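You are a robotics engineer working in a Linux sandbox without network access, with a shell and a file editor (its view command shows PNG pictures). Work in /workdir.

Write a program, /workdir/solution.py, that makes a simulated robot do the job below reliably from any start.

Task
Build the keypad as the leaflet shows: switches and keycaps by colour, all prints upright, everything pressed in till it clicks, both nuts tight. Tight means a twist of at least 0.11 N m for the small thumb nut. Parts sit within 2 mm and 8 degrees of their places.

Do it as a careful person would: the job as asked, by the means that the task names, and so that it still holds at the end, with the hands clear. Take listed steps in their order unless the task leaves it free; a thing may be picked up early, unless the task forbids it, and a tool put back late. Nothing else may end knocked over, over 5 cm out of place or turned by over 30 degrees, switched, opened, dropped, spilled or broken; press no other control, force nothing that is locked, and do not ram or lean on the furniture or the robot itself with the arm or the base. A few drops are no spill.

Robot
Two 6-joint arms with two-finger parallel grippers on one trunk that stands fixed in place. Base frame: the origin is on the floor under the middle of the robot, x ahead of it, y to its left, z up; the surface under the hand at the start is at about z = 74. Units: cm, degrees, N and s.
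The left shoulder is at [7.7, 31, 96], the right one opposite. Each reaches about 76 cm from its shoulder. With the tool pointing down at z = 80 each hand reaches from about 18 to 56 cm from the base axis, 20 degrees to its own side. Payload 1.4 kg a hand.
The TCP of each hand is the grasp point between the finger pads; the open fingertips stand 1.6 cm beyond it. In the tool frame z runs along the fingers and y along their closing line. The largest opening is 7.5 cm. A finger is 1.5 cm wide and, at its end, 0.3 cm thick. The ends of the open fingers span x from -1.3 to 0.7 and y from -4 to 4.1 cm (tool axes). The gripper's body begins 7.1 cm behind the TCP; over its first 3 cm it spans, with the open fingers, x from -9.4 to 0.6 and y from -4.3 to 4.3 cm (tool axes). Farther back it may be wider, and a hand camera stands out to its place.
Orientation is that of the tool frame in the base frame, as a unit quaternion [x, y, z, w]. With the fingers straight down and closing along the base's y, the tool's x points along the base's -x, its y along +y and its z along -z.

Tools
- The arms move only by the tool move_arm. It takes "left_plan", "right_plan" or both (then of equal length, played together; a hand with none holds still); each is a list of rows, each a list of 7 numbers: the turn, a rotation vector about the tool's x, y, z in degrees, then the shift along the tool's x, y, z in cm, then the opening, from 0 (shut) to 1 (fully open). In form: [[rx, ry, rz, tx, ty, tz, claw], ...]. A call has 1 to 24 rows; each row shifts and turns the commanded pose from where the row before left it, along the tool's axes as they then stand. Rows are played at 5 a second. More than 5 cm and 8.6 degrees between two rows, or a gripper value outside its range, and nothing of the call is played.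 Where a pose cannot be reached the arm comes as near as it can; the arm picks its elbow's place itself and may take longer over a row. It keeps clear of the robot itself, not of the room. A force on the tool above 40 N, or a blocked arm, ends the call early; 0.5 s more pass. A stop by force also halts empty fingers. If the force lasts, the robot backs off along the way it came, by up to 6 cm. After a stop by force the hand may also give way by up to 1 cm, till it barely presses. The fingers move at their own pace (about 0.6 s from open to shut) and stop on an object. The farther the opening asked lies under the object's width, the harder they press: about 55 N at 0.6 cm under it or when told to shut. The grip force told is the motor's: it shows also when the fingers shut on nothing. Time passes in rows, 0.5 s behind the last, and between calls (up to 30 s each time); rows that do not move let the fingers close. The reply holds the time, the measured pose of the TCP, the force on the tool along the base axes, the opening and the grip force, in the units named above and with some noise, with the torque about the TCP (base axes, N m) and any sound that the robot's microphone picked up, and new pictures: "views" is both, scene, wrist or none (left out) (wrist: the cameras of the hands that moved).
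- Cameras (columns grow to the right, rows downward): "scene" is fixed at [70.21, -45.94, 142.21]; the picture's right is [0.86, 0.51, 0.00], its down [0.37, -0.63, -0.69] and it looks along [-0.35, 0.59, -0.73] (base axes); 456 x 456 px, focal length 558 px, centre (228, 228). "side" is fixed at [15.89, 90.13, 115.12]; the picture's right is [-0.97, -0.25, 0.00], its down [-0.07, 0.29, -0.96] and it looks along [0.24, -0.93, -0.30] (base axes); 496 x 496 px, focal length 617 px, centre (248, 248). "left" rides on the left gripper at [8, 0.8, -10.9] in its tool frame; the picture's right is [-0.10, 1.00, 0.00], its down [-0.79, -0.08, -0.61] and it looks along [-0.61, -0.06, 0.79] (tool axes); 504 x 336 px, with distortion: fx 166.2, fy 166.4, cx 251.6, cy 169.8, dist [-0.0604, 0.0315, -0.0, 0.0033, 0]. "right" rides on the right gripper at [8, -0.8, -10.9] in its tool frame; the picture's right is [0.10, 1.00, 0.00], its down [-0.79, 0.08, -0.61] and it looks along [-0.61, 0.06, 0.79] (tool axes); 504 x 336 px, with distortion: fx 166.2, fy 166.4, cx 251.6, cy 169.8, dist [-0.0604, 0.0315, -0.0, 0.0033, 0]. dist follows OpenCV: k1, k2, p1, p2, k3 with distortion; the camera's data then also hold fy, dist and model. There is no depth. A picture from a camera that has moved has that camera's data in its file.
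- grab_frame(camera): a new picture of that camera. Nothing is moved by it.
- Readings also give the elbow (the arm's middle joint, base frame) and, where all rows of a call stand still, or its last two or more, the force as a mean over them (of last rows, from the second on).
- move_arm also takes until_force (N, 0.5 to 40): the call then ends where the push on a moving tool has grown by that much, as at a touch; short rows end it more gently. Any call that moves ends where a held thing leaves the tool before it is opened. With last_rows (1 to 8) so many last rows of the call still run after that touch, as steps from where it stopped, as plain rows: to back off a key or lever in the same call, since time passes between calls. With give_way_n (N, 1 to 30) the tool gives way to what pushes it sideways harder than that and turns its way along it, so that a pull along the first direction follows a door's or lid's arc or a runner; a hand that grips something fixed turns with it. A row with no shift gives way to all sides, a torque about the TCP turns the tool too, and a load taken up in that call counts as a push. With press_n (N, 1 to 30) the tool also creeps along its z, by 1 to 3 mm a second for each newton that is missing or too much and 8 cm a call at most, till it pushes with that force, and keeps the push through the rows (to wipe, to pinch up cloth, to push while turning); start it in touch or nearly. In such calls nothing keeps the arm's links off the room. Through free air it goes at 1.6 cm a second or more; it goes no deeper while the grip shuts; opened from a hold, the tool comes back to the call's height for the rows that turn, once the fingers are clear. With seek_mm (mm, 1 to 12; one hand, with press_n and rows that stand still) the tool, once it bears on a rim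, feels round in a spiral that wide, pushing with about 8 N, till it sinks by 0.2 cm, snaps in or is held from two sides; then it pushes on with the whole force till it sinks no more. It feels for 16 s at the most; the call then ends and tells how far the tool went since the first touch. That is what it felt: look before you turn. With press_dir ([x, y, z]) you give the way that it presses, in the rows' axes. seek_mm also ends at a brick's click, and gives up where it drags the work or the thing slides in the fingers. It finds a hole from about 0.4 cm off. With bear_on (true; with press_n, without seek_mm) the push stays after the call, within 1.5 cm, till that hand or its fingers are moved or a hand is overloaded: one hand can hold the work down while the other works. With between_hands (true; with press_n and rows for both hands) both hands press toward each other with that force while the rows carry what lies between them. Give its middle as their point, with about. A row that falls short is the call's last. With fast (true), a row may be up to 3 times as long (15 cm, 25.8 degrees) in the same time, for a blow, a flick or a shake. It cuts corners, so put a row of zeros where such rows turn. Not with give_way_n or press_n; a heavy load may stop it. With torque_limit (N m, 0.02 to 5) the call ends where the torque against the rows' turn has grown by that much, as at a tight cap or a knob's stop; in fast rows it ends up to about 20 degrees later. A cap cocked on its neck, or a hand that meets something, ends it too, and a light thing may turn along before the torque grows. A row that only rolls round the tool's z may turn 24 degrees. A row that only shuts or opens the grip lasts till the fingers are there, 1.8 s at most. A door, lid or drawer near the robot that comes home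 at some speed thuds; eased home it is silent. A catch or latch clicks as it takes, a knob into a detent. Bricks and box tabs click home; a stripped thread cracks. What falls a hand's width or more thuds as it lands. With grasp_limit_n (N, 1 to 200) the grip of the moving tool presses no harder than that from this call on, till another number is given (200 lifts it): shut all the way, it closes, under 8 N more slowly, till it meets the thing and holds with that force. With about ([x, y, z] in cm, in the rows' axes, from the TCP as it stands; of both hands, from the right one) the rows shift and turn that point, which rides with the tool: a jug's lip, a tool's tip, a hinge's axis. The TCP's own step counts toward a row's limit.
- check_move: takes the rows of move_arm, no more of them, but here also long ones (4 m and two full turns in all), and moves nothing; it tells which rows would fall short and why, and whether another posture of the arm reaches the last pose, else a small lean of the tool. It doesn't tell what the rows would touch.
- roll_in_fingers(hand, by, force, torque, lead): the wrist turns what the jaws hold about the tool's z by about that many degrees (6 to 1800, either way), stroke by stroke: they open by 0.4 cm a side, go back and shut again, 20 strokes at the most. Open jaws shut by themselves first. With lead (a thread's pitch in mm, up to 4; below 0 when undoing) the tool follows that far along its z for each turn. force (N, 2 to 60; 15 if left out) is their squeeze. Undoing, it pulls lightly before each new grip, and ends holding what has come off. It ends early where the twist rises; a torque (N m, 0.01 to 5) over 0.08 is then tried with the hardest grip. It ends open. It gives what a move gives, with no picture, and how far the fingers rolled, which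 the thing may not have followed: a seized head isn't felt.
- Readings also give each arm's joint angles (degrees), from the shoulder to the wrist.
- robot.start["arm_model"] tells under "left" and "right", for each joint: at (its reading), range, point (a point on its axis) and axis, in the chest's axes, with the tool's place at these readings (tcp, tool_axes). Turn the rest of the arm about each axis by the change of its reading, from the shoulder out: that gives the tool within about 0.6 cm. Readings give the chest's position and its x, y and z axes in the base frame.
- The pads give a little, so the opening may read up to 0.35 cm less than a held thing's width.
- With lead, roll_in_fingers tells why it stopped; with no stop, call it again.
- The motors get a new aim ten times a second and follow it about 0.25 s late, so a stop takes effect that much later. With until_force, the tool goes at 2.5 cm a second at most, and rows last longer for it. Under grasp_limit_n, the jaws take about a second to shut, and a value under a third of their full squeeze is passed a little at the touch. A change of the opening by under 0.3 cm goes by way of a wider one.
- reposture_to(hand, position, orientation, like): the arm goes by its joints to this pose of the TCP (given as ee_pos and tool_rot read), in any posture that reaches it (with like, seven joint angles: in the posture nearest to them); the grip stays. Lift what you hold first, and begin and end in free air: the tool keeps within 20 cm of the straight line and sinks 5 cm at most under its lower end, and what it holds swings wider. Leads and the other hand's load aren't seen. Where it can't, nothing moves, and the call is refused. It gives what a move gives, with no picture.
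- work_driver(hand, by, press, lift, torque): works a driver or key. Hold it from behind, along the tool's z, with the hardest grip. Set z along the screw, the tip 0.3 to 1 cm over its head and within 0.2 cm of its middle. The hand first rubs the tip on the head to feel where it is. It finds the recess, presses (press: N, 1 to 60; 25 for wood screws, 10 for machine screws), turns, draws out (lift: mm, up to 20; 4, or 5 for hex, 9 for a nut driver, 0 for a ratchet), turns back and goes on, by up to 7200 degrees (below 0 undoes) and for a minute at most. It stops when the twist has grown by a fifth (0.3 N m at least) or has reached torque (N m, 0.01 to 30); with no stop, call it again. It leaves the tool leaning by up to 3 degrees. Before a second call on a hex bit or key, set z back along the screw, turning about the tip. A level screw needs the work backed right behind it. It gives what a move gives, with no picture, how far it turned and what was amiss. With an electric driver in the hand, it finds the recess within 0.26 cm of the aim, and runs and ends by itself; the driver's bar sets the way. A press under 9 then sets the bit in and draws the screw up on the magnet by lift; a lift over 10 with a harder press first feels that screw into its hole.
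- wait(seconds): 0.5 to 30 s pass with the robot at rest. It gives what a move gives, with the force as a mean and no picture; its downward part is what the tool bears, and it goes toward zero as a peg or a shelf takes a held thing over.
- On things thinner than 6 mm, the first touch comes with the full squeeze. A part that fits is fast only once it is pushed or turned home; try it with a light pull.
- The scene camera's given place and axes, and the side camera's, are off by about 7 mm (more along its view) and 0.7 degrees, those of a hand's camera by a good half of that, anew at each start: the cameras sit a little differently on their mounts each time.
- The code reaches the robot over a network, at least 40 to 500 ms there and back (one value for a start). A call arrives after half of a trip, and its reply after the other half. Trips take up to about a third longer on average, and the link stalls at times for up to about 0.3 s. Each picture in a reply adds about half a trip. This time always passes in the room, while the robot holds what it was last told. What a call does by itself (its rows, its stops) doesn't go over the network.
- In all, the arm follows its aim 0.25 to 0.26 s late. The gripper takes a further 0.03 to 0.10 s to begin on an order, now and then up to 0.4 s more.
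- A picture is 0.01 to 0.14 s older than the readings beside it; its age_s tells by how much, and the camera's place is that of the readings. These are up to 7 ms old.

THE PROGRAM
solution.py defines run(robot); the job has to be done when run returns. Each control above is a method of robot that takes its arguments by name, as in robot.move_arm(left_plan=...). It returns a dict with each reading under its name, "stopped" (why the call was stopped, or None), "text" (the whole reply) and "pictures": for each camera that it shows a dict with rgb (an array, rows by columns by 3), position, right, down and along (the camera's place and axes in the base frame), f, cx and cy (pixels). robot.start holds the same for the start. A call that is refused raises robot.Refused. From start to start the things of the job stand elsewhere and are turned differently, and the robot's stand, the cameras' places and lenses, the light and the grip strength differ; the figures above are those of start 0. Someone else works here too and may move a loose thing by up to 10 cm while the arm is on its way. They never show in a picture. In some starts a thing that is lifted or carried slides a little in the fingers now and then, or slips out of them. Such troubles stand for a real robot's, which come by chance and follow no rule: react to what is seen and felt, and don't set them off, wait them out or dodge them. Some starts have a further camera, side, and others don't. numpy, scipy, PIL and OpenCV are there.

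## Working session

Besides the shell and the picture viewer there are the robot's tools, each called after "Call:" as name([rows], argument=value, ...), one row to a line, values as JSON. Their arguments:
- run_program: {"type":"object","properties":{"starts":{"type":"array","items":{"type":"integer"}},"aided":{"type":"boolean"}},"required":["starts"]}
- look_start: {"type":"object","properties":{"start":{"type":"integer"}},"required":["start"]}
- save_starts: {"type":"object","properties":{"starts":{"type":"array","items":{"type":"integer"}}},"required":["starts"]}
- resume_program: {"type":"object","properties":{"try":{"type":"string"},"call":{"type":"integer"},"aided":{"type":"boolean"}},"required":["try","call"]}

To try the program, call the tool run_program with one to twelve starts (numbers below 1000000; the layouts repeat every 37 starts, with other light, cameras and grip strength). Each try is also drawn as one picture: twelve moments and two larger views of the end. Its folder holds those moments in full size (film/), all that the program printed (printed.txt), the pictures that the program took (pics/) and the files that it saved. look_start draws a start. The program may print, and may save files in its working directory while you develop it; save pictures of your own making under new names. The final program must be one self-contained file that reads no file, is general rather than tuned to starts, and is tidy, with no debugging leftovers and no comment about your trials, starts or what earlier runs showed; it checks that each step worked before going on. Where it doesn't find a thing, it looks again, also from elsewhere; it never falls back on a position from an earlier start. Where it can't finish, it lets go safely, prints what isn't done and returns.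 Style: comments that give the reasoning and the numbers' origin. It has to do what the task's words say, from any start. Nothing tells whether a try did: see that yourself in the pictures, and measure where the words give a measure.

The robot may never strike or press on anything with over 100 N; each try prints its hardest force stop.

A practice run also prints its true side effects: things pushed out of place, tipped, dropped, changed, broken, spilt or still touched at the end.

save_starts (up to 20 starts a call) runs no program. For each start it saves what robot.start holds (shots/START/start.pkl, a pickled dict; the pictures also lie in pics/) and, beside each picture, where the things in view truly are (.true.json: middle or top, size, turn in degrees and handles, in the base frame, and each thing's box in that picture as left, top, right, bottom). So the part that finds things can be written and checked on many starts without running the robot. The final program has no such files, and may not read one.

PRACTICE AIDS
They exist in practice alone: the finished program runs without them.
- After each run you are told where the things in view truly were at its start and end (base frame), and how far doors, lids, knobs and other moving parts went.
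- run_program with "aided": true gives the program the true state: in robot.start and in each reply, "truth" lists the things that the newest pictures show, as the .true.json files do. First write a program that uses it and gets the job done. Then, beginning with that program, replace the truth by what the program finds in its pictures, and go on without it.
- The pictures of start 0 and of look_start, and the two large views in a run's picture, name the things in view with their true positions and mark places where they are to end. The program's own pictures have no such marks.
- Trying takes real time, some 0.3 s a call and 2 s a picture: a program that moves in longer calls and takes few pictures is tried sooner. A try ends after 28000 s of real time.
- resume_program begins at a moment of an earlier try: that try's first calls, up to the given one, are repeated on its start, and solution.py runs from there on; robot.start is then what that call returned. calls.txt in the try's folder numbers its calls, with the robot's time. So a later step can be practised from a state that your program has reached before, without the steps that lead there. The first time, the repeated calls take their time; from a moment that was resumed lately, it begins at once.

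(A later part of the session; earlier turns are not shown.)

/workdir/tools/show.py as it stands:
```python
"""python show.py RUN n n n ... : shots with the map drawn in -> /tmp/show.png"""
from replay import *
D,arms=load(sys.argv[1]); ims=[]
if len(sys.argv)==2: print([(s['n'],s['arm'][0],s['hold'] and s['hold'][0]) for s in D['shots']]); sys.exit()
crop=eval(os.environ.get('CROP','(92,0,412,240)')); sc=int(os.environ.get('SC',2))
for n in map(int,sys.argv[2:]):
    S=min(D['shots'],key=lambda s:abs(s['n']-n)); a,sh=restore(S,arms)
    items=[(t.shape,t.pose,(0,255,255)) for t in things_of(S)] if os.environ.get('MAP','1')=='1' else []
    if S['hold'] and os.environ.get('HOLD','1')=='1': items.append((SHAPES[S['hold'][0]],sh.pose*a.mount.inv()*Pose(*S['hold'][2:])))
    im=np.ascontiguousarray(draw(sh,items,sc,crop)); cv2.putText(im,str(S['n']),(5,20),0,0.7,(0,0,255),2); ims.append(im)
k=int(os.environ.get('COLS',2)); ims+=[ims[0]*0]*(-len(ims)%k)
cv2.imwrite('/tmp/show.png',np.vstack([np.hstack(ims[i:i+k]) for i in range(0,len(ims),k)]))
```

```bash
cd /workdir; cat src/d_shot.py src/f_world.py
```

```text
# ---------------------------------------------------------------- pictures

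# Silhouette of a finger as its hand's camera sees it: (x, distance from the pad's face, z)
# in tool axes, down the front edge, round the tip and up the back edge. Measured in pictures.
FINGER = np.array([(0.70, 2.09, -4.30), (0.70, 1.13, -2.01), (0.68, 0.74, -1.03), (0.68, 0.49, 0.45),
                   (0.70, 0.26, 1.60), (0.70, 0.01, 1.60), (-0.41, 0.0, 1.60), (-1.88, 0.03, 0.04),
                   (-3.94, 0.18, -2.25)])
FINGER_ROOT = np.array([(-4.5, 0.0, -4.0), (0.7, 0.0, -6.5), (0.7, 2.6, -6.5), (0.7, 2.3, -4.6)])
PALM = np.array([(0.7, -4.6, -4.8), (0.7, 4.6, -4.8), (0.7, 4.9, -8.0), (0.0, 4.0, -13.5),
                 (0.0, -4.0, -13.5), (0.7, -4.9, -8.0)])
TIP = 1.6               # the fingertips stand so far beyond the TCP, from the task


def finger(outline, opening, side):
    return (outline + [0, opening / 2, 0]) * [1, side, 1]


def sample(image, pixels):
    """Interpolated image values at an array of pixel places with two axes before the last."""
    pixels = pixels.astype(np.float32)
    return cv2.remap(image, pixels[..., 0], pixels[..., 1], cv2.INTER_CUBIC, borderMode=cv2.BORDER_REPLICATE)


class Shot:
    """A picture of a hand's camera. `pose` is the best known place of the camera in the room."""

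    def __init__(self, picture, arm):
        self.rgb = picture['rgb'].astype(np.float32)
        self.focal = np.array([picture['f'], picture['fy']])
        self.centre = np.array([picture['cx'], picture['cy']])
        self.lens = np.array(picture['dist'], float)
        self.arm, self.read, self.joints, self.opening = arm, arm.read, arm.joints, arm.opening
        self.slip = np.zeros(6)
        self.locate()
        self.mask_gripper()

    def locate(self):
        """Work out the camera's pose anew. Tells how the arm's errors and the slip nudge it."""
        tool, J = self.arm.corrected(self.read, self.joints)
        self.pose = tool.nudged(self.slip) * self.arm.mount
        A = lever(self.pose.p - tool.p)
        return np.c_[A @ J, both(tool.R), A]

    def mask_gripper(self):
        clear = np.zeros(self.rgb.shape[:2], np.uint8)
        clear[2:-2, 2:-2] = 1
        outline = np.vstack([FINGER, FINGER_ROOT])
        for corners in (finger(outline, self.opening, -1), finger(outline, self.opening, 1), PALM):
            pixels = self.pixels(self.arm.mount.inv()(corners))
            cv2.fillPoly(clear, [np.round(pixels * 16).astype(np.int32)], 0, shift=4)
        self.clearance = cv2.distanceTransform(clear, cv2.DIST_L2, 3)

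    @property
    def colours(self):
        """The picture divided by the table's colour, which takes out the camera's cast and gain."""
        return self.rgb / self.arm.table_colour.astype(np.float32)

    def pixels(self, points):
        """Pixels of points given in camera axes (OpenCV's lens model)."""
        k1, k2, p1, p2, k3 = self.lens
        x, y = np.moveaxis(points[..., :2] / np.maximum(points[..., 2:], 0.5), -1, 0)
        r = x * x + y * y
        gain = 1 + r * (k1 + r * (k2 + r * k3))
        bent = np.stack([x * gain + 2 * p1 * x * y + p2 * (r + 2 * x * x),
                         y * gain + p1 * (r + 2 * y * y) + 2 * p2 * x * y], -1)
        return np.clip(bent * self.focal + self.centre, -2e3, 2e3)

    def project(self, points):
        return self.pixels(self.pose.inv()(points))

    def rays(self, pixels):
        camera = np.array([[self.focal[0], 0, self.centre[0]], [0, self.focal[1], self.centre[1]], [0, 0, 1]])
        flat = cv2.undistortPoints(np.array(pixels, float).reshape(-1, 1, 2), camera, self.lens)[:, 0]
        return unit(np.c_[flat, np.ones(len(flat))]) @ self.pose.R.T

    def on_level(self, pixels, z):
        rays = self.rays(pixels)
        return self.pose.p + rays * (z - self.pose.p[2]) / np.minimum(rays[:, 2:], -0.05)

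    def clear(self, pixels, margin=1.5):
        """Which pixels lie in the picture and off the gripper?"""
        rows, columns = self.clearance.shape
        u = np.clip(np.round(pixels[..., 0]), 0, columns - 1).astype(int)
        v = np.clip(np.round(pixels[..., 1]), 0, rows - 1).astype(int)
        return self.clearance[v, u] > margin

    def edges_near(self, pixels, normals, reach, rising=False):
        """How far along each normal the strongest near edge lies (pixels), and its step in colour.
        rising: only edges from dark to bright count."""
        along = np.arange(-reach - 1, reach + 1.01, 0.5)
        profile = sample(self.rgb, pixels[:, None] + along[:, None] * normals[:, None])
        change = profile[:, 2:] - profile[:, :-2]
        slope = np.maximum(change.sum(2), 0) / 3 ** 0.5 if rising else np.linalg.norm(change, axis=2)
        left, middle, right = slope[:, :-2], slope[:, 1:-1], slope[:, 2:]
        along = along[2:-2]
        peaks = np.where((middle >= left) & (middle > right), middle, 0)
        best = np.arange(len(pixels)), np.argmax(peaks * np.exp(-0.7 * (along / reach) ** 2), 1)
        bend = np.minimum(left[best] - 2 * middle[best] + right[best], -1e-6)
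        return along[best[1]] + 0.25 * np.clip((left[best] - right[best]) / bend, -1, 1), peaks[best]


class Fit:
    """A shape's pose, refined until its edges lie on the edges in some pictures.

    spread: the prior's standard deviations about the guess (three turns in radians, three shifts
    in cm, room axes). reach: how far off the guess may be (pixels). behind: what may hide the shape.
    info, pull: what the pictures alone tell of those six numbers. in_view: the part of the edges
    that is in clear view, share: the part of those that was found, count: how many that is."""

    MIN_STEP = 9.0      # grey levels per pixel; the grain stays below it
    EDGE_SD = 0.45      # pixels; more than one sample's scatter, as neighbours err alike

    def __init__(self, shots, shape, guess, spread, reach=3.0, behind=None):
        self.pose, self.info, self.share, self.count, self.in_view = guess, np.zeros((6, 6)), 0.0, 0, 0.0
        prior = np.diag(np.asarray(spread, float) ** -2)
        for k, r in enumerate(r for r in (12, 9, 9, 6, 6, 4.5, 3, 3, 2, 1.5, 1.5) if r <= reach):
            if k % 3 == 0:
                samples = [shape.seen_from(self.pose.inv()(shot.pose.p)) for shot in shots]
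                whole = sum(map(len, samples))
                if behind is not None:
                    samples = [s[~behind.hides(self.pose(s[:, :3]), shot.pose.p, -0.12)] for s, shot in zip(samples, shots)]
            rows = np.vstack([np.zeros((0, 8)), *[self.measure(shot, s, r) for s, shot in zip(samples, shots)]])
            if len(rows) < 5:
                return
            J, offset, strength = rows[:, :6], rows[:, 6], rows[:, 7]
            found = strength > self.MIN_STEP
            pull, step = prior @ guess.minus(self.pose), np.zeros(6)
            for width in (0.6, 0.3, 0.2, 0.2):
                weight = found * np.minimum(1, strength / 30) / (1 + ((offset - J @ step) / (width * r)) ** 2)
                self.info = (J.T * weight) @ J / self.EDGE_SD ** 2
                step = np.linalg.solve(self.info + prior, (J.T * weight) @ offset / self.EDGE_SD ** 2 + pull)
            self.pose = self.pose.nudged(step)
        self.pull = (J.T * weight) @ (offset - J @ step) / self.EDGE_SD ** 2
        self.count = int(np.sum(found & (abs(offset - J @ step) < 0.7)))
        self.share, self.in_view = self.count / len(found), len(found) / whole

    def measure(self, shot, samples, reach):
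        """Per edge sample in clear view: how the six numbers move it across its edge,
        how far off the picture's edge lies, and how strong that is."""
        points, along = self.pose(samples[:, :3]), samples[:, 3:6] @ self.pose.R.T
        pixels = shot.project(points + np.vstack([np.zeros(3), 0.01 * np.eye(3)])[:, None])
        clear = shot.clear(pixels[0], 1.0 + 0.5 * reach)
        if not clear.any():
            return np.zeros((0, 8))
        pixels, rates = pixels[0, clear], 100 * (pixels[1:, clear] - pixels[0, clear])
        normals = unit(np.einsum('an,anb->nb', along[clear].T, rates)[:, ::-1] * [1, -1] + 1e-12)
        rates = np.einsum('anb,nb->na', rates, normals)
        return np.column_stack([np.cross(points[clear] - self.pose.p, rates), rates,
                                *shot.edges_near(pixels, normals, reach)])


# ---------------------------------------------------------------- what is where

UPRIGHT = np.array([0.002, 0.002, 1.0, 3.0, 3.0, 0.01])     # spread of a thing that stands on the table
ROUND = UPRIGHT * [1, 1, 0.001, 1, 1, 1]                    # of one whose turn does not show
ANYHOW = np.array([0.3, 0.3, 1.0, 3.0, 3.0, 1.5])           # and of one that may lie on something
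SLIP = np.r_[np.full(3, 0.003), np.full(3, 0.07)]           # what the arm's model leaves unexplained


class Thing:
    """A part, the keypad, or a mere spot of colour. `first` is its pose before the newest sightings."""

    def __init__(self, kind, pose, colour=None, spread=None):
        self.kind, self.colour, self.shape = kind, colour, SHAPES.get(kind)
        self.name = f'{colour} {kind}' if kind in ('switch', 'cap') else kind
        self.spread = np.array(spread) if spread else {'board': ANYHOW, 'plate': ANYHOW, 'nut': ROUND, 'knob': ROUND}.get(kind, UPRIGHT)
        self.pose = self.first = pose
        self.votes = np.zeros(len(self.turns()))    # what the pictures say for each of its turns
        self.sure, self.doubtful = False, False     # seen from near; but its top is not as it should be
        self.failures = []                          # the grasps that went wrong

    def turns(self):
        """The poses that differ from its own by the print alone."""
        step = {'cap': 90, 'display': 180, 'controller': 180}.get(self.kind, 360)
        return [self.pose * Pose(R=about_z(yaw)) for yaw in range(0, 360, step)]

    @property
    def upright(self):
        return self.turns()[np.argmax(self.votes)]


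def lever(offset):
    """Carries a nudge about one point over to a point that far from it."""
    x, y, z = offset
    A = np.eye(6)
    A[3:, :3] = [[0, z, -y], [-z, 0, x], [y, -x, 0]]
    return A


def both(R):
    return np.kron(np.eye(2), R)


class Sighting:
    """A thing's pose as one picture tells it, kept in the camera's axes. info and pull are the
    curvature and the slope of the picture's evidence at that pose."""

    def __init__(self, shot, thing, pose, info, pull=np.zeros(6)):
        self.shot, self.thing, self.pose = shot, thing, shot.pose.inv() * pose
        B = both(shot.pose.R)
        info, pull = B.T @ info @ B, B.T @ pull
        # A thing that is a little bigger than thought looks like one that is a little nearer.
        ray = np.r_[0, 0, 0, self.pose.p]
        share = info @ ray / (ray @ info @ ray + (0.002 if thing.kind in LONG_PARTS else 0.03) ** -2)
        self.info, self.pull = info - np.outer(share, info @ ray), pull - share * (ray @ pull)


class Map:
    """The arms' errors and the things' poses, estimated together (an iterated Kalman filter).
    The things are the marks by which the arms are calibrated, better with every picture."""

    def __init__(self, arms):
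        self.arms, self.things = arms, []
        self.covariance = block_diag(*[block for arm in arms
                                       for block in (np.diag(Arm.SPREAD ** 2), arm.mount_covariance)])
        self.first = {arm: arm.errors.copy() for arm in arms}

    def places(self, shots=()):
        ends = np.cumsum([27] * len(self.arms) + [6] * (len(self.things) + len(shots)))
        return {key: np.arange(a, b) for key, a, b in zip([*self.arms, *self.things, *shots], [0, *ends], ends)}

    def add(self, thing):
        thing.first = thing.pose
        self.things.append(thing)
        self.covariance = block_diag(self.covariance, np.diag(thing.spread ** 2))

    def drop(self, thing):
        if thing in self.things:
            index = self.places()[thing]
            self.covariance = np.delete(np.delete(self.covariance, index, 0), index, 1)
            self.things.remove(thing)

    def loosen(self, key, spread):
        """Allow that a thing has moved by about so much since it was last seen."""
        index = self.places()[key]
        self.covariance[index, index] += np.square(spread)

    def adjust(self, sightings, rounds=3, keep=False):
        """Move all estimates to agree with the sightings. keep: count these as known from now on."""
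        shots = list(dict.fromkeys(s.shot for s in sightings))
        at, known = self.places(shots), len(self.covariance)
        prior = block_diag(np.linalg.inv(self.covariance), *[np.diag(SLIP ** -2)] * len(shots))
        for k in range(rounds):
            H, rates = prior.copy(), {shot: shot.locate() for shot in shots}
            g = prior @ np.concatenate([self.first[arm] - arm.errors for arm in self.arms]
                                       + [t.first.minus(t.pose) for t in self.things] + [-s.slip for s in shots])
            for s in sightings:
                J = both(s.shot.pose.R.T) @ np.c_[np.eye(6), -lever(s.thing.pose.p - s.shot.pose.p) @ rates[s.shot]]
                miss = s.pose.minus(s.shot.pose.inv() * s.thing.pose)
                misfit = max(0.0, miss @ s.info @ miss + 2 * miss @ s.pull)
                weight = 1 / (1 + misfit / (20 * 4 ** (rounds - 1 - k)))      # false sightings fade out
                index = np.r_[at[s.thing], at[s.shot.arm], at[s.shot]]
                H[np.ix_(index, index)] += weight * J.T @ s.info @ J
                g[index] += weight * J.T @ (s.info @ miss + s.pull)
            step = np.linalg.solve(H, g)
            for arm in self.arms:
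                arm.errors += step[at[arm]]
            for thing in self.things:
                thing.pose = thing.pose.nudged(step[at[thing]])
            for shot in shots:
                shot.slip = shot.slip + step[at[shot]]
        for shot in shots:
            shot.locate()
        if keep:
            self.covariance = np.linalg.inv(H)[:known, :known]
            self.first = {arm: arm.errors.copy() for arm in self.arms}
            for thing in self.things:
                thing.first = thing.pose


# ---------------------------------------------------------------- a first calibration, by spots of colour

def table_colour(shots):
    """The table's colour to one camera: the commonest colour in the middle of the work space."""
    grid = np.array([(x, y, TABLE) for x in np.arange(30, 56, 0.7) for y in np.arange(-18, 22, 0.7)])
    colours = np.log(5 + np.vstack([sample(cv2.blur(shot.rgb, (3, 3)), pixels[None])[0][shot.clear(pixels, 3)]
                                    for shot in shots for pixels in [shot.project(grid)]]).clip(0))
    centre = np.median(colours, 0)
    for radius in (0.15, 0.1, 0.07):
        off = colours - centre
        centre = np.median(colours[np.linalg.norm(off - 0.7 * off.mean(1, keepdims=True), axis=1) < radius], 0)
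    return np.exp(centre) - 5


def tints(colours):
    """Two numbers for hue and saturation and one for brightness, of colours that were divided
    by the table's. The 0.15 keeps the grain of dark things from counting as colour."""
    r, g, b = np.moveaxis(np.maximum(colours, 0), -1, 0)
    level = (r + g + b) / 3 + 0.15
    return np.stack([(r - g) / 2 ** 0.5 / level, (r + g - 2 * b) / 6 ** 0.5 / level, np.log(level / 1.15)], -1)


def spots(shot):
    """(pixel, hue) of the small coloured patches that stand alone on the table."""
    tint = tints(cv2.GaussianBlur(shot.colours, (0, 0), 0.8))
    strength = np.hypot(tint[..., 0], tint[..., 1])
    found = []
    for outline in cv2.findContours((strength > 0.2).astype(np.uint8), cv2.RETR_EXTERNAL, cv2.CHAIN_APPROX_NONE)[0]:
        outline = outline[:, 0].astype(float)
        if not 12 < len(outline) < 150 or not shot.clear(outline, 2.5).all():
            continue
        middle = cv2.convexHull(outline.astype(np.float32))
        moments = cv2.moments(middle)
        middle = np.array([moments['m10'], moments['m01']]) / max(moments['m00'], 1e-6)
        sides = cv2.minAreaRect(shot.on_level(outline, SPOT_HEIGHT)[:, :2].astype(np.float32))[1]
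        around = sample(tint, (middle + 1.9 * (outline - middle))[None])[0]
        on_table = (np.hypot(around[:, 0], around[:, 1]) < 0.08) & (abs(around[:, 2] + 0.1) < 0.35)
        if 1.2 < min(sides) and max(sides) < 3.6 and on_table.mean() > 0.6 and shot.rays(middle)[0, 2] < -0.55:
            hue = sample(tint, (middle + 0.6 * (outline - middle))[None])[0, :, :2].mean(0)
            found.append((middle, unit(hue)))
    return found


SPOT_HEIGHT = TABLE + 0.55


def calibrate(arms, shots):
    """Bring the arms' errors down to a few millimetres, by matching spots from picture to picture."""
    world, sightings = Map(arms), []
    seen = {shot: spots(shot) for shot in shots}

    def match(shot, slack):
        shot.locate()
        if not seen[shot]:
            return []
        pixels, hues = map(np.array, zip(*seen[shot]))
        places, marks = shot.on_level(pixels, SPOT_HEIGHT), list(world.things)
        offsets = np.array([m.pose.p for m in marks]).reshape(1, -1, 3) - places[:, None]
        offsets[hues @ np.array([m.colour for m in marks]).reshape(-1, 2).T < 0.95] = 99
        # An arm that is 6 degrees off shifts all spots alike, by up to 3 cm: the pairs vote on that shift.
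        shifts = np.vstack([np.zeros(3), offsets[np.linalg.norm(offsets, axis=2) < slack]])
        apart = np.linalg.norm(offsets - shifts[:, None, None], axis=3)
        votes = np.exp(-apart.min(2, initial=9) ** 2).sum(1) - 0.15 * np.linalg.norm(shifts, axis=1)
        found = []
        for place, hue, distances in zip(places, hues, apart[np.argmax(votes)]):
            if distances.min(initial=9) < 0.6 + 0.2 * slack:
                mark = marks[np.argmin(distances)]
            else:
                mark = Thing('spot', Pose(place + shifts[np.argmax(votes)]), hue, [1, 1, 1, 5, 5, 0.15])
                world.add(mark)
            ray = place - shot.pose.p
            across = (np.eye(3) - np.outer(unit(ray), unit(ray))) / (0.004 * norm(ray)) ** 2
            found.append(Sighting(shot, mark, Pose(place), block_diag(np.zeros((3, 3)), across)))
        return found

    for shot in shots:
        sightings += match(shot, 6.0)
        world.adjust(sightings)
    for mark in list(world.things):
        world.drop(mark)
    sightings = [s for shot in shots for s in match(shot, 1.0)]
    world.adjust(sightings)
    for mark in list(world.things):
        world.drop(mark)
    return world
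```

```bash
cd /workdir/tools; python show.py 037_start1032 661 676 709 668
```

```text
(no output)
```

View /tmp/show.png

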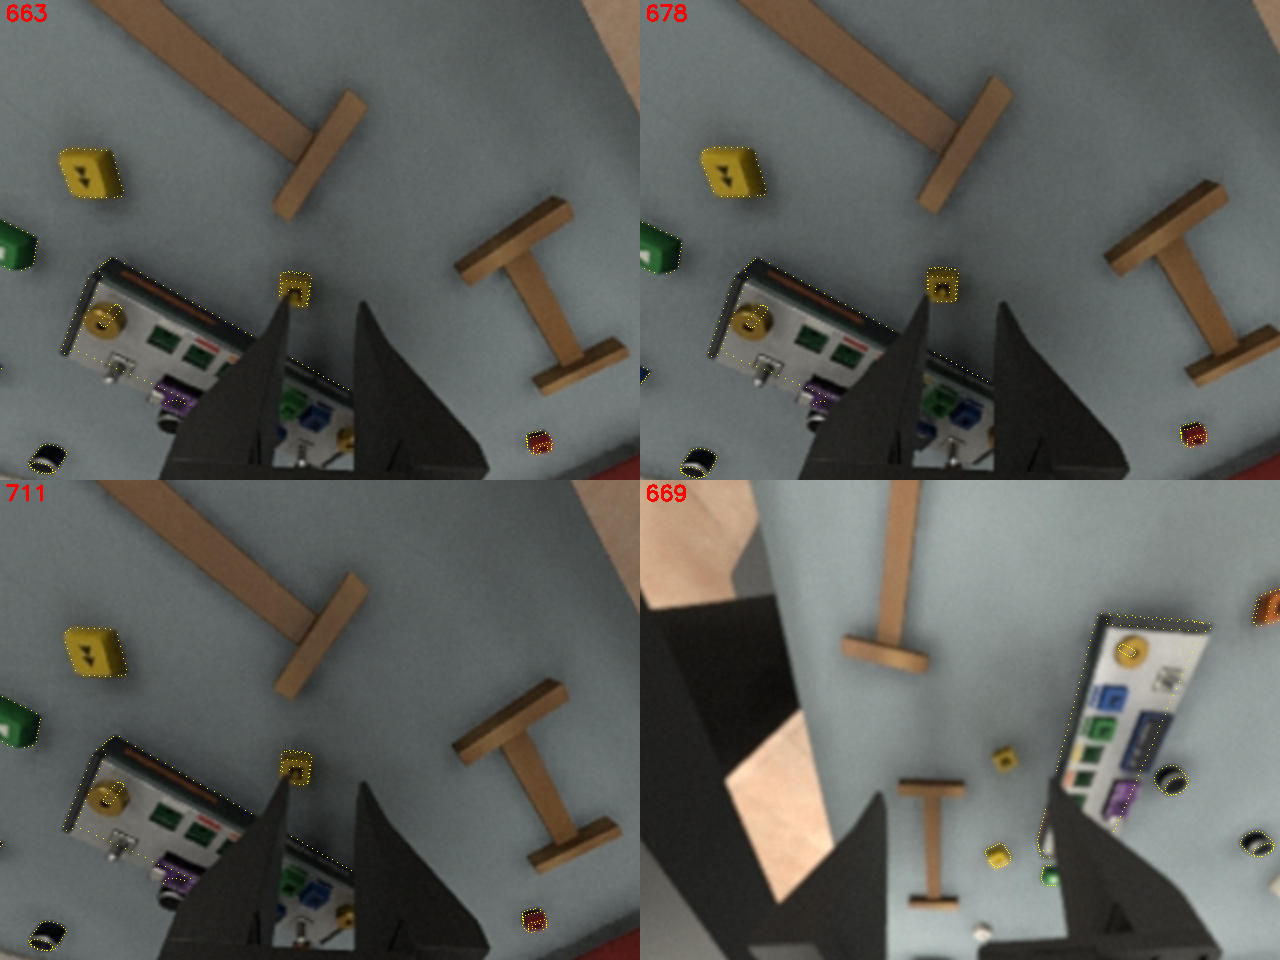

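```bash
cd /workdir; sed -n 272,345p runs/037_start1028/log.txt | cut -c1-190; sed -n 219,236p runs/037_start1032/log.txt | cut -c1-190; for r in 1022 1024 1029 1032 1014 1027; do echo == $r; grep -B1 "NOT THERE" runs/037_start$r/log.txt | grep -v "yellow switch" | cut -c1-150; done
```

```text
  identify white switch -> white switch 1.15 votes [0.]
PART white switch [63.68 -3.22 73.98 yaw 28.3 tilt 0.1] votes [0.] [n 638 t 1185 real 1837 cpu 62 loose 0]
  plan white switch cost 6.57 right 0 39 (0, 0, 0) ('via', '[32.80 -0.20 74.00 yaw -30.0 tilt 0.0]', 'right', 180, 0, 0)
  identify white switch -> orange switch 0.96 votes [0.]
  NOT THERE white switch [63.73 -3.17 73.98 yaw 27.6 tilt 0.1] {'base': (0.0, 0)}
  TROUBLE the white switch is not where it was [n 644 t 1192 real 1845 cpu 63 loose 0]
  search switch white [63.73 -3.17 73.98] 0
  adopt white switch [63.63 -3.22 74.00 yaw 35.8 tilt 0.0] 1.14
PART white switch [63.63 -3.22 74.00 yaw 35.8 tilt 0.0] votes [0.] [n 651 t 1204 real 1857 cpu 64 loose 0]
  plan white switch cost 6.67 right 0 39 (0, 0, 0) ('via', '[32.80 -0.20 74.00 yaw 120.0 tilt 0.0]', 'right', 180, 0, 0)
  identify white switch -> orange switch 0.80 votes [0.]
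  NOT THERE white switch [63.72 -3.13 74.00 yaw 28.9 tilt 0.0] {'base': (0.0, 0)}
  TROUBLE the white switch is not where it was [n 657 t 1211 real 1866 cpu 66 loose 0]
  search switch white [63.72 -3.13 74.  ] 0
  adopt white switch [63.67 -3.16 74.00 yaw 27.4 tilt 0.0] 1.19
PART white switch [63.67 -3.16 74.00 yaw 27.4 tilt 0.0] votes [0.] [n 664 t 1222 real 1877 cpu 67 loose 0]
  plan white switch cost 6.57 right 0 39 (0, 0, 0) ('via', '[32.80 -0.20 74.00 yaw 120.0 tilt 0.0]', 'right', 180, 0, 0)
  identify white switch -> orange switch 0.76 votes [0.]
  NOT THERE white switch [63.74 -3.11 74.00 yaw 26.8 tilt 0.0] {'base': (0.0, 0)}
  TROUBLE the white switch is not where it was [n 670 t 1230 real 1886 cpu 69 loose 0]
  search switch white [63.74 -3.11 74.  ] 0
  adopt white switch [63.70 -3.12 74.00 yaw 34.2 tilt 0.0] 1.23
PART white switch [63.70 -3.12 74.00 yaw 34.2 tilt 0.0] votes [0.] [n 677 t 1240 real 1897 cpu 69 loose 0]
  plan white switch cost 6.67 right 0 39 (0, 0, 0) ('via', '[32.80 -0.20 74.00 yaw 120.0 tilt 0.0]', 'right', 180, 0, 0)
  identify white switch -> orange switch 0.83 votes [0.]
  NOT THERE white switch [63.71 -3.10 74.00 yaw 28.4 tilt 0.0] {'base': (0.0, 0)}
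  TROUBLE the white switch is not where it was [n 683 t 1248 real 1906 cpu 71 loose 0]
  search switch white [63.71 -3.1  74.  ] 0
  stray? white switch 0.05 [43.90 -3.76 77.01 yaw 4.7 tilt 48.4]
  search switch white [63.74 -3.11 74.  ] 0
  stray? white switch 0.17 [44.85 -1.32 76.79 yaw 16.7 tilt 19.6]
  search switch white [31.    9.81 75.33] 0
  refit 0.00 0 -> 0.78 7 [-0.19 -0.15  0.01]
  stray? white switch 0.00 None
  search switch white [ 32.06 -12.64  75.3 ] 0
  stray? white switch 0.00 None
  search switch white [34.4  8. ] 0
  stray? white switch 0.12 [42.74 24.84 74.70 yaw -163.1 tilt 93.1]
  search switch white [52.4  8. ] 0
  stray? white switch 0.19 [45.10 -8.71 76.76 yaw 6.1 tilt 44.1]
  search switch white [66.4  8. ] 0
  stray? white switch 0.20 [66.95 25.97 74.87 yaw -140.3 tilt 89.0]
  search switch white [66.4 26. ] 0
  stray? white switch 0.51 [47.99 40.50 75.26 yaw 38.6 tilt 137.5]
  stray! white switch 0.07 [48.25 41.43 75.15 yaw -4.6 tilt 135.7] [n 744 t 1357 real 2022 cpu 86 loose 0]
  search switch white [52.4 26. ] 0
  adopt white switch [63.75 -3.03 74.00 yaw 38.7 tilt 0.0] 1.03
PART white switch [63.75 -3.03 74.00 yaw 38.7 tilt 0.0] votes [0.] [n 750 t 1367 real 2031 cpu 87 loose 0]
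  plan white switch cost 6.81 right 0 39 (0, 0, 0) ('via', '[32.80 -0.20 74.00 yaw 120.0 tilt 0.0]', 'right', 180, 0, 0)
  identify white switch -> nut 0.33 votes [0.]
  NOT THERE white switch [63.75 -3.12 74.00 yaw 29.0 tilt 0.0] {'base': (0.0, 0)}
  TROUBLE the white switch is not where it was [n 757 t 1380 real 2044 cpu 88 loose 0]
  search switch white [63.75 -3.12 74.  ] 0
  adopt white switch [63.68 -3.17 74.00 yaw 27.9 tilt 0.0] 1.14
PART white switch [63.68 -3.17 74.00 yaw 27.9 tilt 0.0] votes [0.] [n 764 t 1391 real 2054 cpu 89 loose 0]
  plan white switch cost 6.58 right 0 39 (0, 0, 0) ('via', '[32.80 -0.20 74.00 yaw 120.0 tilt 0.0]', 'right', 180, 0, 0)
  identify white switch -> white switch 1.35 votes [0.]
  lowered 0 [ 0.27 -0.4  -0.34] [ 0.3  -0.03  0.25]
  lowered 1 [-0.11 -0.38  0.02] [ 0.06  0.11 -0.03]
  grip 1.43 off [-0.08  0.05  0.09] F [-0.7  0.  -0.3]
  in hand 7 0.78 0.78 [-0.1   0.02  0.43] [-0.07 -0.01  0.  ]
  set down [32.26 -0.39 74.03 yaw 120.1 tilt 0.4] [n 782 t 1416 real 2082 cpu 91 loose 0]
PART white switch [32.26 -0.39 74.00 yaw 120.1 tilt 0.0] votes [0.] [n 785 t 1421 real 2086 cpu 91 loose 0]
  plan white switch cost 1.69 right 0 0 (0, 0, 0) direct
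  identify white switch -> nut 0.24 votes [0.]
  NOT THERE white switch [31.51 -0.15 74.00 yaw 118.5 tilt 0.0] {'base': (0.79, 231)}
  TROUBLE the white switch is not where it was [n 789 t 1427 real 2093 cpu 92 loose 0]
  search switch white [31.51 -0.15 74.  ] 0
  stray? white switch 0.14 [44.53 -0.03 77.68 yaw 90.5 tilt 172.3]
  search switch white [63.75 -3.12 74.  ] 0
  stray? white switch 0.04 [44.13 -4.53 76.91 yaw 12.8 tilt 46.1]
  search switch white [31.    9.81 75.33] 0
  refit 0.00 0 -> 0.88 7 [-0.1  -0.    0.01]
  adopt white switch [31.74 -0.52 74.00 yaw 37.7 tilt 0.0] 0.95
  IN display right residual [-0.11 -0.08  0.09] [ 0.08  0.12 -0.08] [n 458 t 843 real 1532 cpu 75 loose -1]
PART controller [48.66 -4.97 73.99 yaw 57.8 tilt 0.1] votes [0.2  4.65] [n 461 t 847 real 1538 cpu 75 loose 0]
  plan controller cost 0.70 right 180 8 (0, 0, 0) direct
  identify controller -> None 0.00 votes [0.2  4.65]
  NOT THERE controller [48.77 -4.97 73.99 yaw 55.0 tilt 0.1] {'base': (0.83, 362)}
  TROUBLE the controller is not where it was [n 465 t 853 real 1545 cpu 76 loose 0]
  search controller purple [48.77 -4.97 73.99] 0
  adopt controller [48.70 -4.88 74.00 yaw 59.1 tilt 0.0] 0.89
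PART controller [48.70 -4.88 74.00 yaw 59.1 tilt 0.0] votes [0.03 0.7 ] [n 472 t 862 real 1555 cpu 77 loose 0]
  plan controller cost 0.73 right 180 8 (0, 0, 0) direct
  identify controller -> None 0.00 votes [0.03 0.7 ]
  NOT THERE controller [48.82 -4.91 74.00 yaw 54.5 tilt 0.0] {'base': (0.85, 364)}
  TROUBLE the controller is not where it was [n 476 t 867 real 1562 cpu 78 loose 0]
  search controller purple [48.82 -4.91 74.  ] 0
  adopt controller [48.75 -4.84 74.00 yaw 58.6 tilt 0.0] 0.83
PART controller [48.75 -4.84 74.00 yaw 58.6 tilt 0.0] votes [0.03 0.71] [n 483 t 876 real 1572 cpu 79 loose 0]
  plan controller cost 0.76 right 180 8 (0, 0, 0) direct
  identify controller -> controller 0.96 votes [0.04 1.61]
== 1022
  TROUBLE the jaws did not close on the white switch as they should [n 563 t 989 real 1566 cpu 56 loose 0]
  NOT THERE white switch [56.02 19.87 74.02 yaw 24.9 tilt 0.0] {'base': (0.84, 499)}
--
  plan yellow cap cost 0.12 left 0 0 (0, 0, 0) direct
  NOT THERE yellow cap [39.53 6.75 74.00 yaw 7.4 tilt 0.0] {'base': (0.8, 199)}
--
  identify orange cap -> nut 0.62 votes [0.22 0.19 0.2  0.23]
  NOT THERE orange cap [74.03 -6.20 73.97 yaw 50.2 tilt 0.0] {'base': (0.7, 117)}
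== 1024
  plan nut cost 0.09 left 270 0 (0, 0, 0) direct
  NOT THERE nut [44.88 2.91 74.02 yaw 0.0 tilt 0.0] {'base': (0.97, 265)}
--
  identify white switch -> orange cap 0.30 votes [0.]
  NOT THERE white switch [42.36 22.57 74.00 yaw 59.4 tilt 0.0] {'base': (0.88, 149)}
== 1029
  TROUBLE the jaws did not close on the red switch as they should [n 883 t 1458 real 2418 cpu 63 loose 0]
  NOT THERE red switch [40.41 2.67 74.01 yaw -15.9 tilt 0.0] {'base': (0.57, 39)}
== 1032
  stopped 2016 True True 1.39 [n 423 t 794 real 1465 cpu 72 loose 0]
  NOT THERE display [38.53 -5.95 74.00 yaw -2.1 tilt 0.0] {'base': (0.9, 225)}
--
  identify controller -> None 0.00 votes [0.2  4.65]
  NOT THERE controller [48.77 -4.97 73.99 yaw 55.0 tilt 0.1] {'base': (0.83, 362)}
--
  identify controller -> None 0.00 votes [0.03 0.7 ]
  NOT THERE controller [48.82 -4.91 74.00 yaw 54.5 tilt 0.0] {'base': (0.85, 364)}
--
--
--
--
--
--
--
--
--
  identify white switch -> display 0.18 votes [0.]
  NOT THERE white switch [55.01 7.62 73.98 yaw 8.9 tilt 0.1] {'base': (0.71, 355)}
--
  identify yellow cap -> nut 0.33 votes [0.9  0.22 1.07 0.2 ]
  NOT THERE yellow cap [37.75 -10.21 74.00 yaw -4.5 tilt 0.0] {'base': (0.78, 374)}
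== 1014
== 1027
  plan blue cap cost 3.06 right 180 -8 (0, 0, 0) ('via', '[31.20 4.60 74.00 yaw -60.0 tilt 0.0]', 'left', 0, 0, 0)
  NOT THERE blue cap [51.40 -7.11 74.00 yaw 39.7 tilt 0.0] {'base': (0.0, 0)}
```

```bash
cd /workdir; sed -n 430,437p runs/037_start1032/log.txt | cut -c1-170; sed -n 679,686p runs/037_start1032/log.txt| cut -c1-170; sed -n 230,238p runs/037_start1024/log.txt| cut -c1-170; sed -n 408,418p runs/037_start1022/log.txt| cut -c1-170; cd tools; CROP="(172,60,332,220)" SC=2 COLS=4 python show.py 037_start1028 644 657 757 789; cp /tmp/show.png /tmp/a.png
```

```text
  lowered 1 [ 0.   -0.12  0.02] [ 0.1  -0.03  0.11]
   touch red switch left 0 [-0.03  0.01 -0.26] F [0.3 0.4 3.3] 
   poke 8 red switch [ 0.02 -0.03 -0.05] F [ 0.8 -1.8  9.1] heard: snap [n 916 t 1466 real 2355 cpu 128 loose 0]
  identify white switch -> display 0.18 votes [0.]
  NOT THERE white switch [55.01 7.62 73.98 yaw 8.9 tilt 0.1] {'base': (0.71, 355)}
  search switch white [32.79  1.55 74.  ] 0
  adopt white switch [54.55 7.87 74.00 yaw 6.4 tilt 0.0] 1.15
  adopt yellow switch [32.79 1.61 74.00 yaw 26.9 tilt 0.0] 0.86
  adopt yellow cap [37.76 -10.20 74.00 yaw -1.1 tilt 0.0] 0.99
PART yellow cap [37.76 -10.20 74.00 yaw -1.1 tilt 0.0] votes [0.9  0.22 1.07 0.2 ] [n 1462 t 2170 real 3295 cpu 184 loose 1]
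  plan yellow cap cost 1.10 right 180 8 (0, 0, 0) direct
  identify yellow cap -> nut 0.33 votes [0.9  0.22 1.07 0.2 ]
  NOT THERE yellow cap [37.75 -10.21 74.00 yaw -4.5 tilt 0.0] {'base': (0.78, 374)}
  TROUBLE the yellow cap is not where it was [n 1466 t 2176 real 3302 cpu 186 loose 1]
  search cap yellow [ 37.75 -10.21  74.  ] 0
  adopt yellow cap [37.77 -10.19 74.00 yaw -3.2 tilt 0.0] 1.02
  set down [42.06 22.37 74.00 yaw 60.8 tilt 0.7] [n 528 t 943 real 1562 cpu 60 loose 0]
PART white switch [42.06 22.37 74.00 yaw 60.8 tilt 0.0] votes [0.] [n 531 t 947 real 1566 cpu 60 loose 0]
  plan white switch cost 1.69 left 0 0 (0, 0, 0) direct
  identify white switch -> orange cap 0.30 votes [0.]
  NOT THERE white switch [42.36 22.57 74.00 yaw 59.4 tilt 0.0] {'base': (0.88, 149)}
  adopt white switch [42.14 22.22 74.00 yaw 57.8 tilt 0.0] 1.40
  TROUBLE the white switch is not where it was [n 535 t 953 real 1574 cpu 61 loose 0]
PART white switch [42.14 22.22 74.00 yaw 57.8 tilt 0.0] votes [0.] [n 536 t 954 real 1575 cpu 61 loose 0]
  plan white switch cost 1.69 left 0 0 (0, 0, 0) direct
   touch yellow cap left 0 [-0.01 -0.05 -0.14] F [-1.   0.5  3.6] 
   poke 8 yellow cap [-0.09 -0.   -0.  ] F [ 2.  -1.9  8.6]  [n 963 t 1605 real 2299 cpu 129 loose 0]
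   poke 14 yellow cap [-0.12  0.03  0.21] F [ 0.3  0.3 12.8] heard: snap [n 964 t 1607 real 2302 cpu 129 loose -1]
  identify orange cap -> nut 0.62 votes [0.22 0.19 0.2  0.23]
  NOT THERE orange cap [74.03 -6.20 73.97 yaw 50.2 tilt 0.0] {'base': (0.7, 117)}
  adopt orange cap [57.62 -11.94 74.00 yaw -26.4 tilt 0.0] 1.11
PART orange cap [57.62 -11.94 74.00 yaw -26.4 tilt 0.0] votes [1.02 1.12 0.98 1.1 ] [n 970 t 1618 real 2316 cpu 130 loose 0]
  plan orange cap cost 3.66 right 270 24 (0, 0, 0) ('via', '[29.60 -3.40 74.00 yaw -150.0 tilt 0.0]', 'left', 0, 0, 0)
  identify orange cap -> orange cap 1.03 votes [2.36 2.75 2.26 2.46]
  lowered 0 [-0.01  0.03  0.2 ] [ 0.03 -0.04  0.09]
  grip 1.70 off [-0.07 -0.02 -0.07] F [ 0.2 -0.2  2.8]
```

```bash
cd /workdir/tools; CROP="(172,60,332,220)" SC=2 COLS=3 python show.py 037_start1032 465 920 1466; cp /tmp/show.png /tmp/b.png; CROP="(172,60,332,220)" SC=2 COLS=1 python show.py 037_start1024 535; python -c "
import cv2,numpy as np
a,b,c=[cv2.imread(f) for f in ('/tmp/a.png','/tmp/b.png','/tmp/show.png')]
cv2.imwrite('/tmp/show.png',np.vstack([a,np.hstack([b,c])]))"
```

```text
(no output)
```

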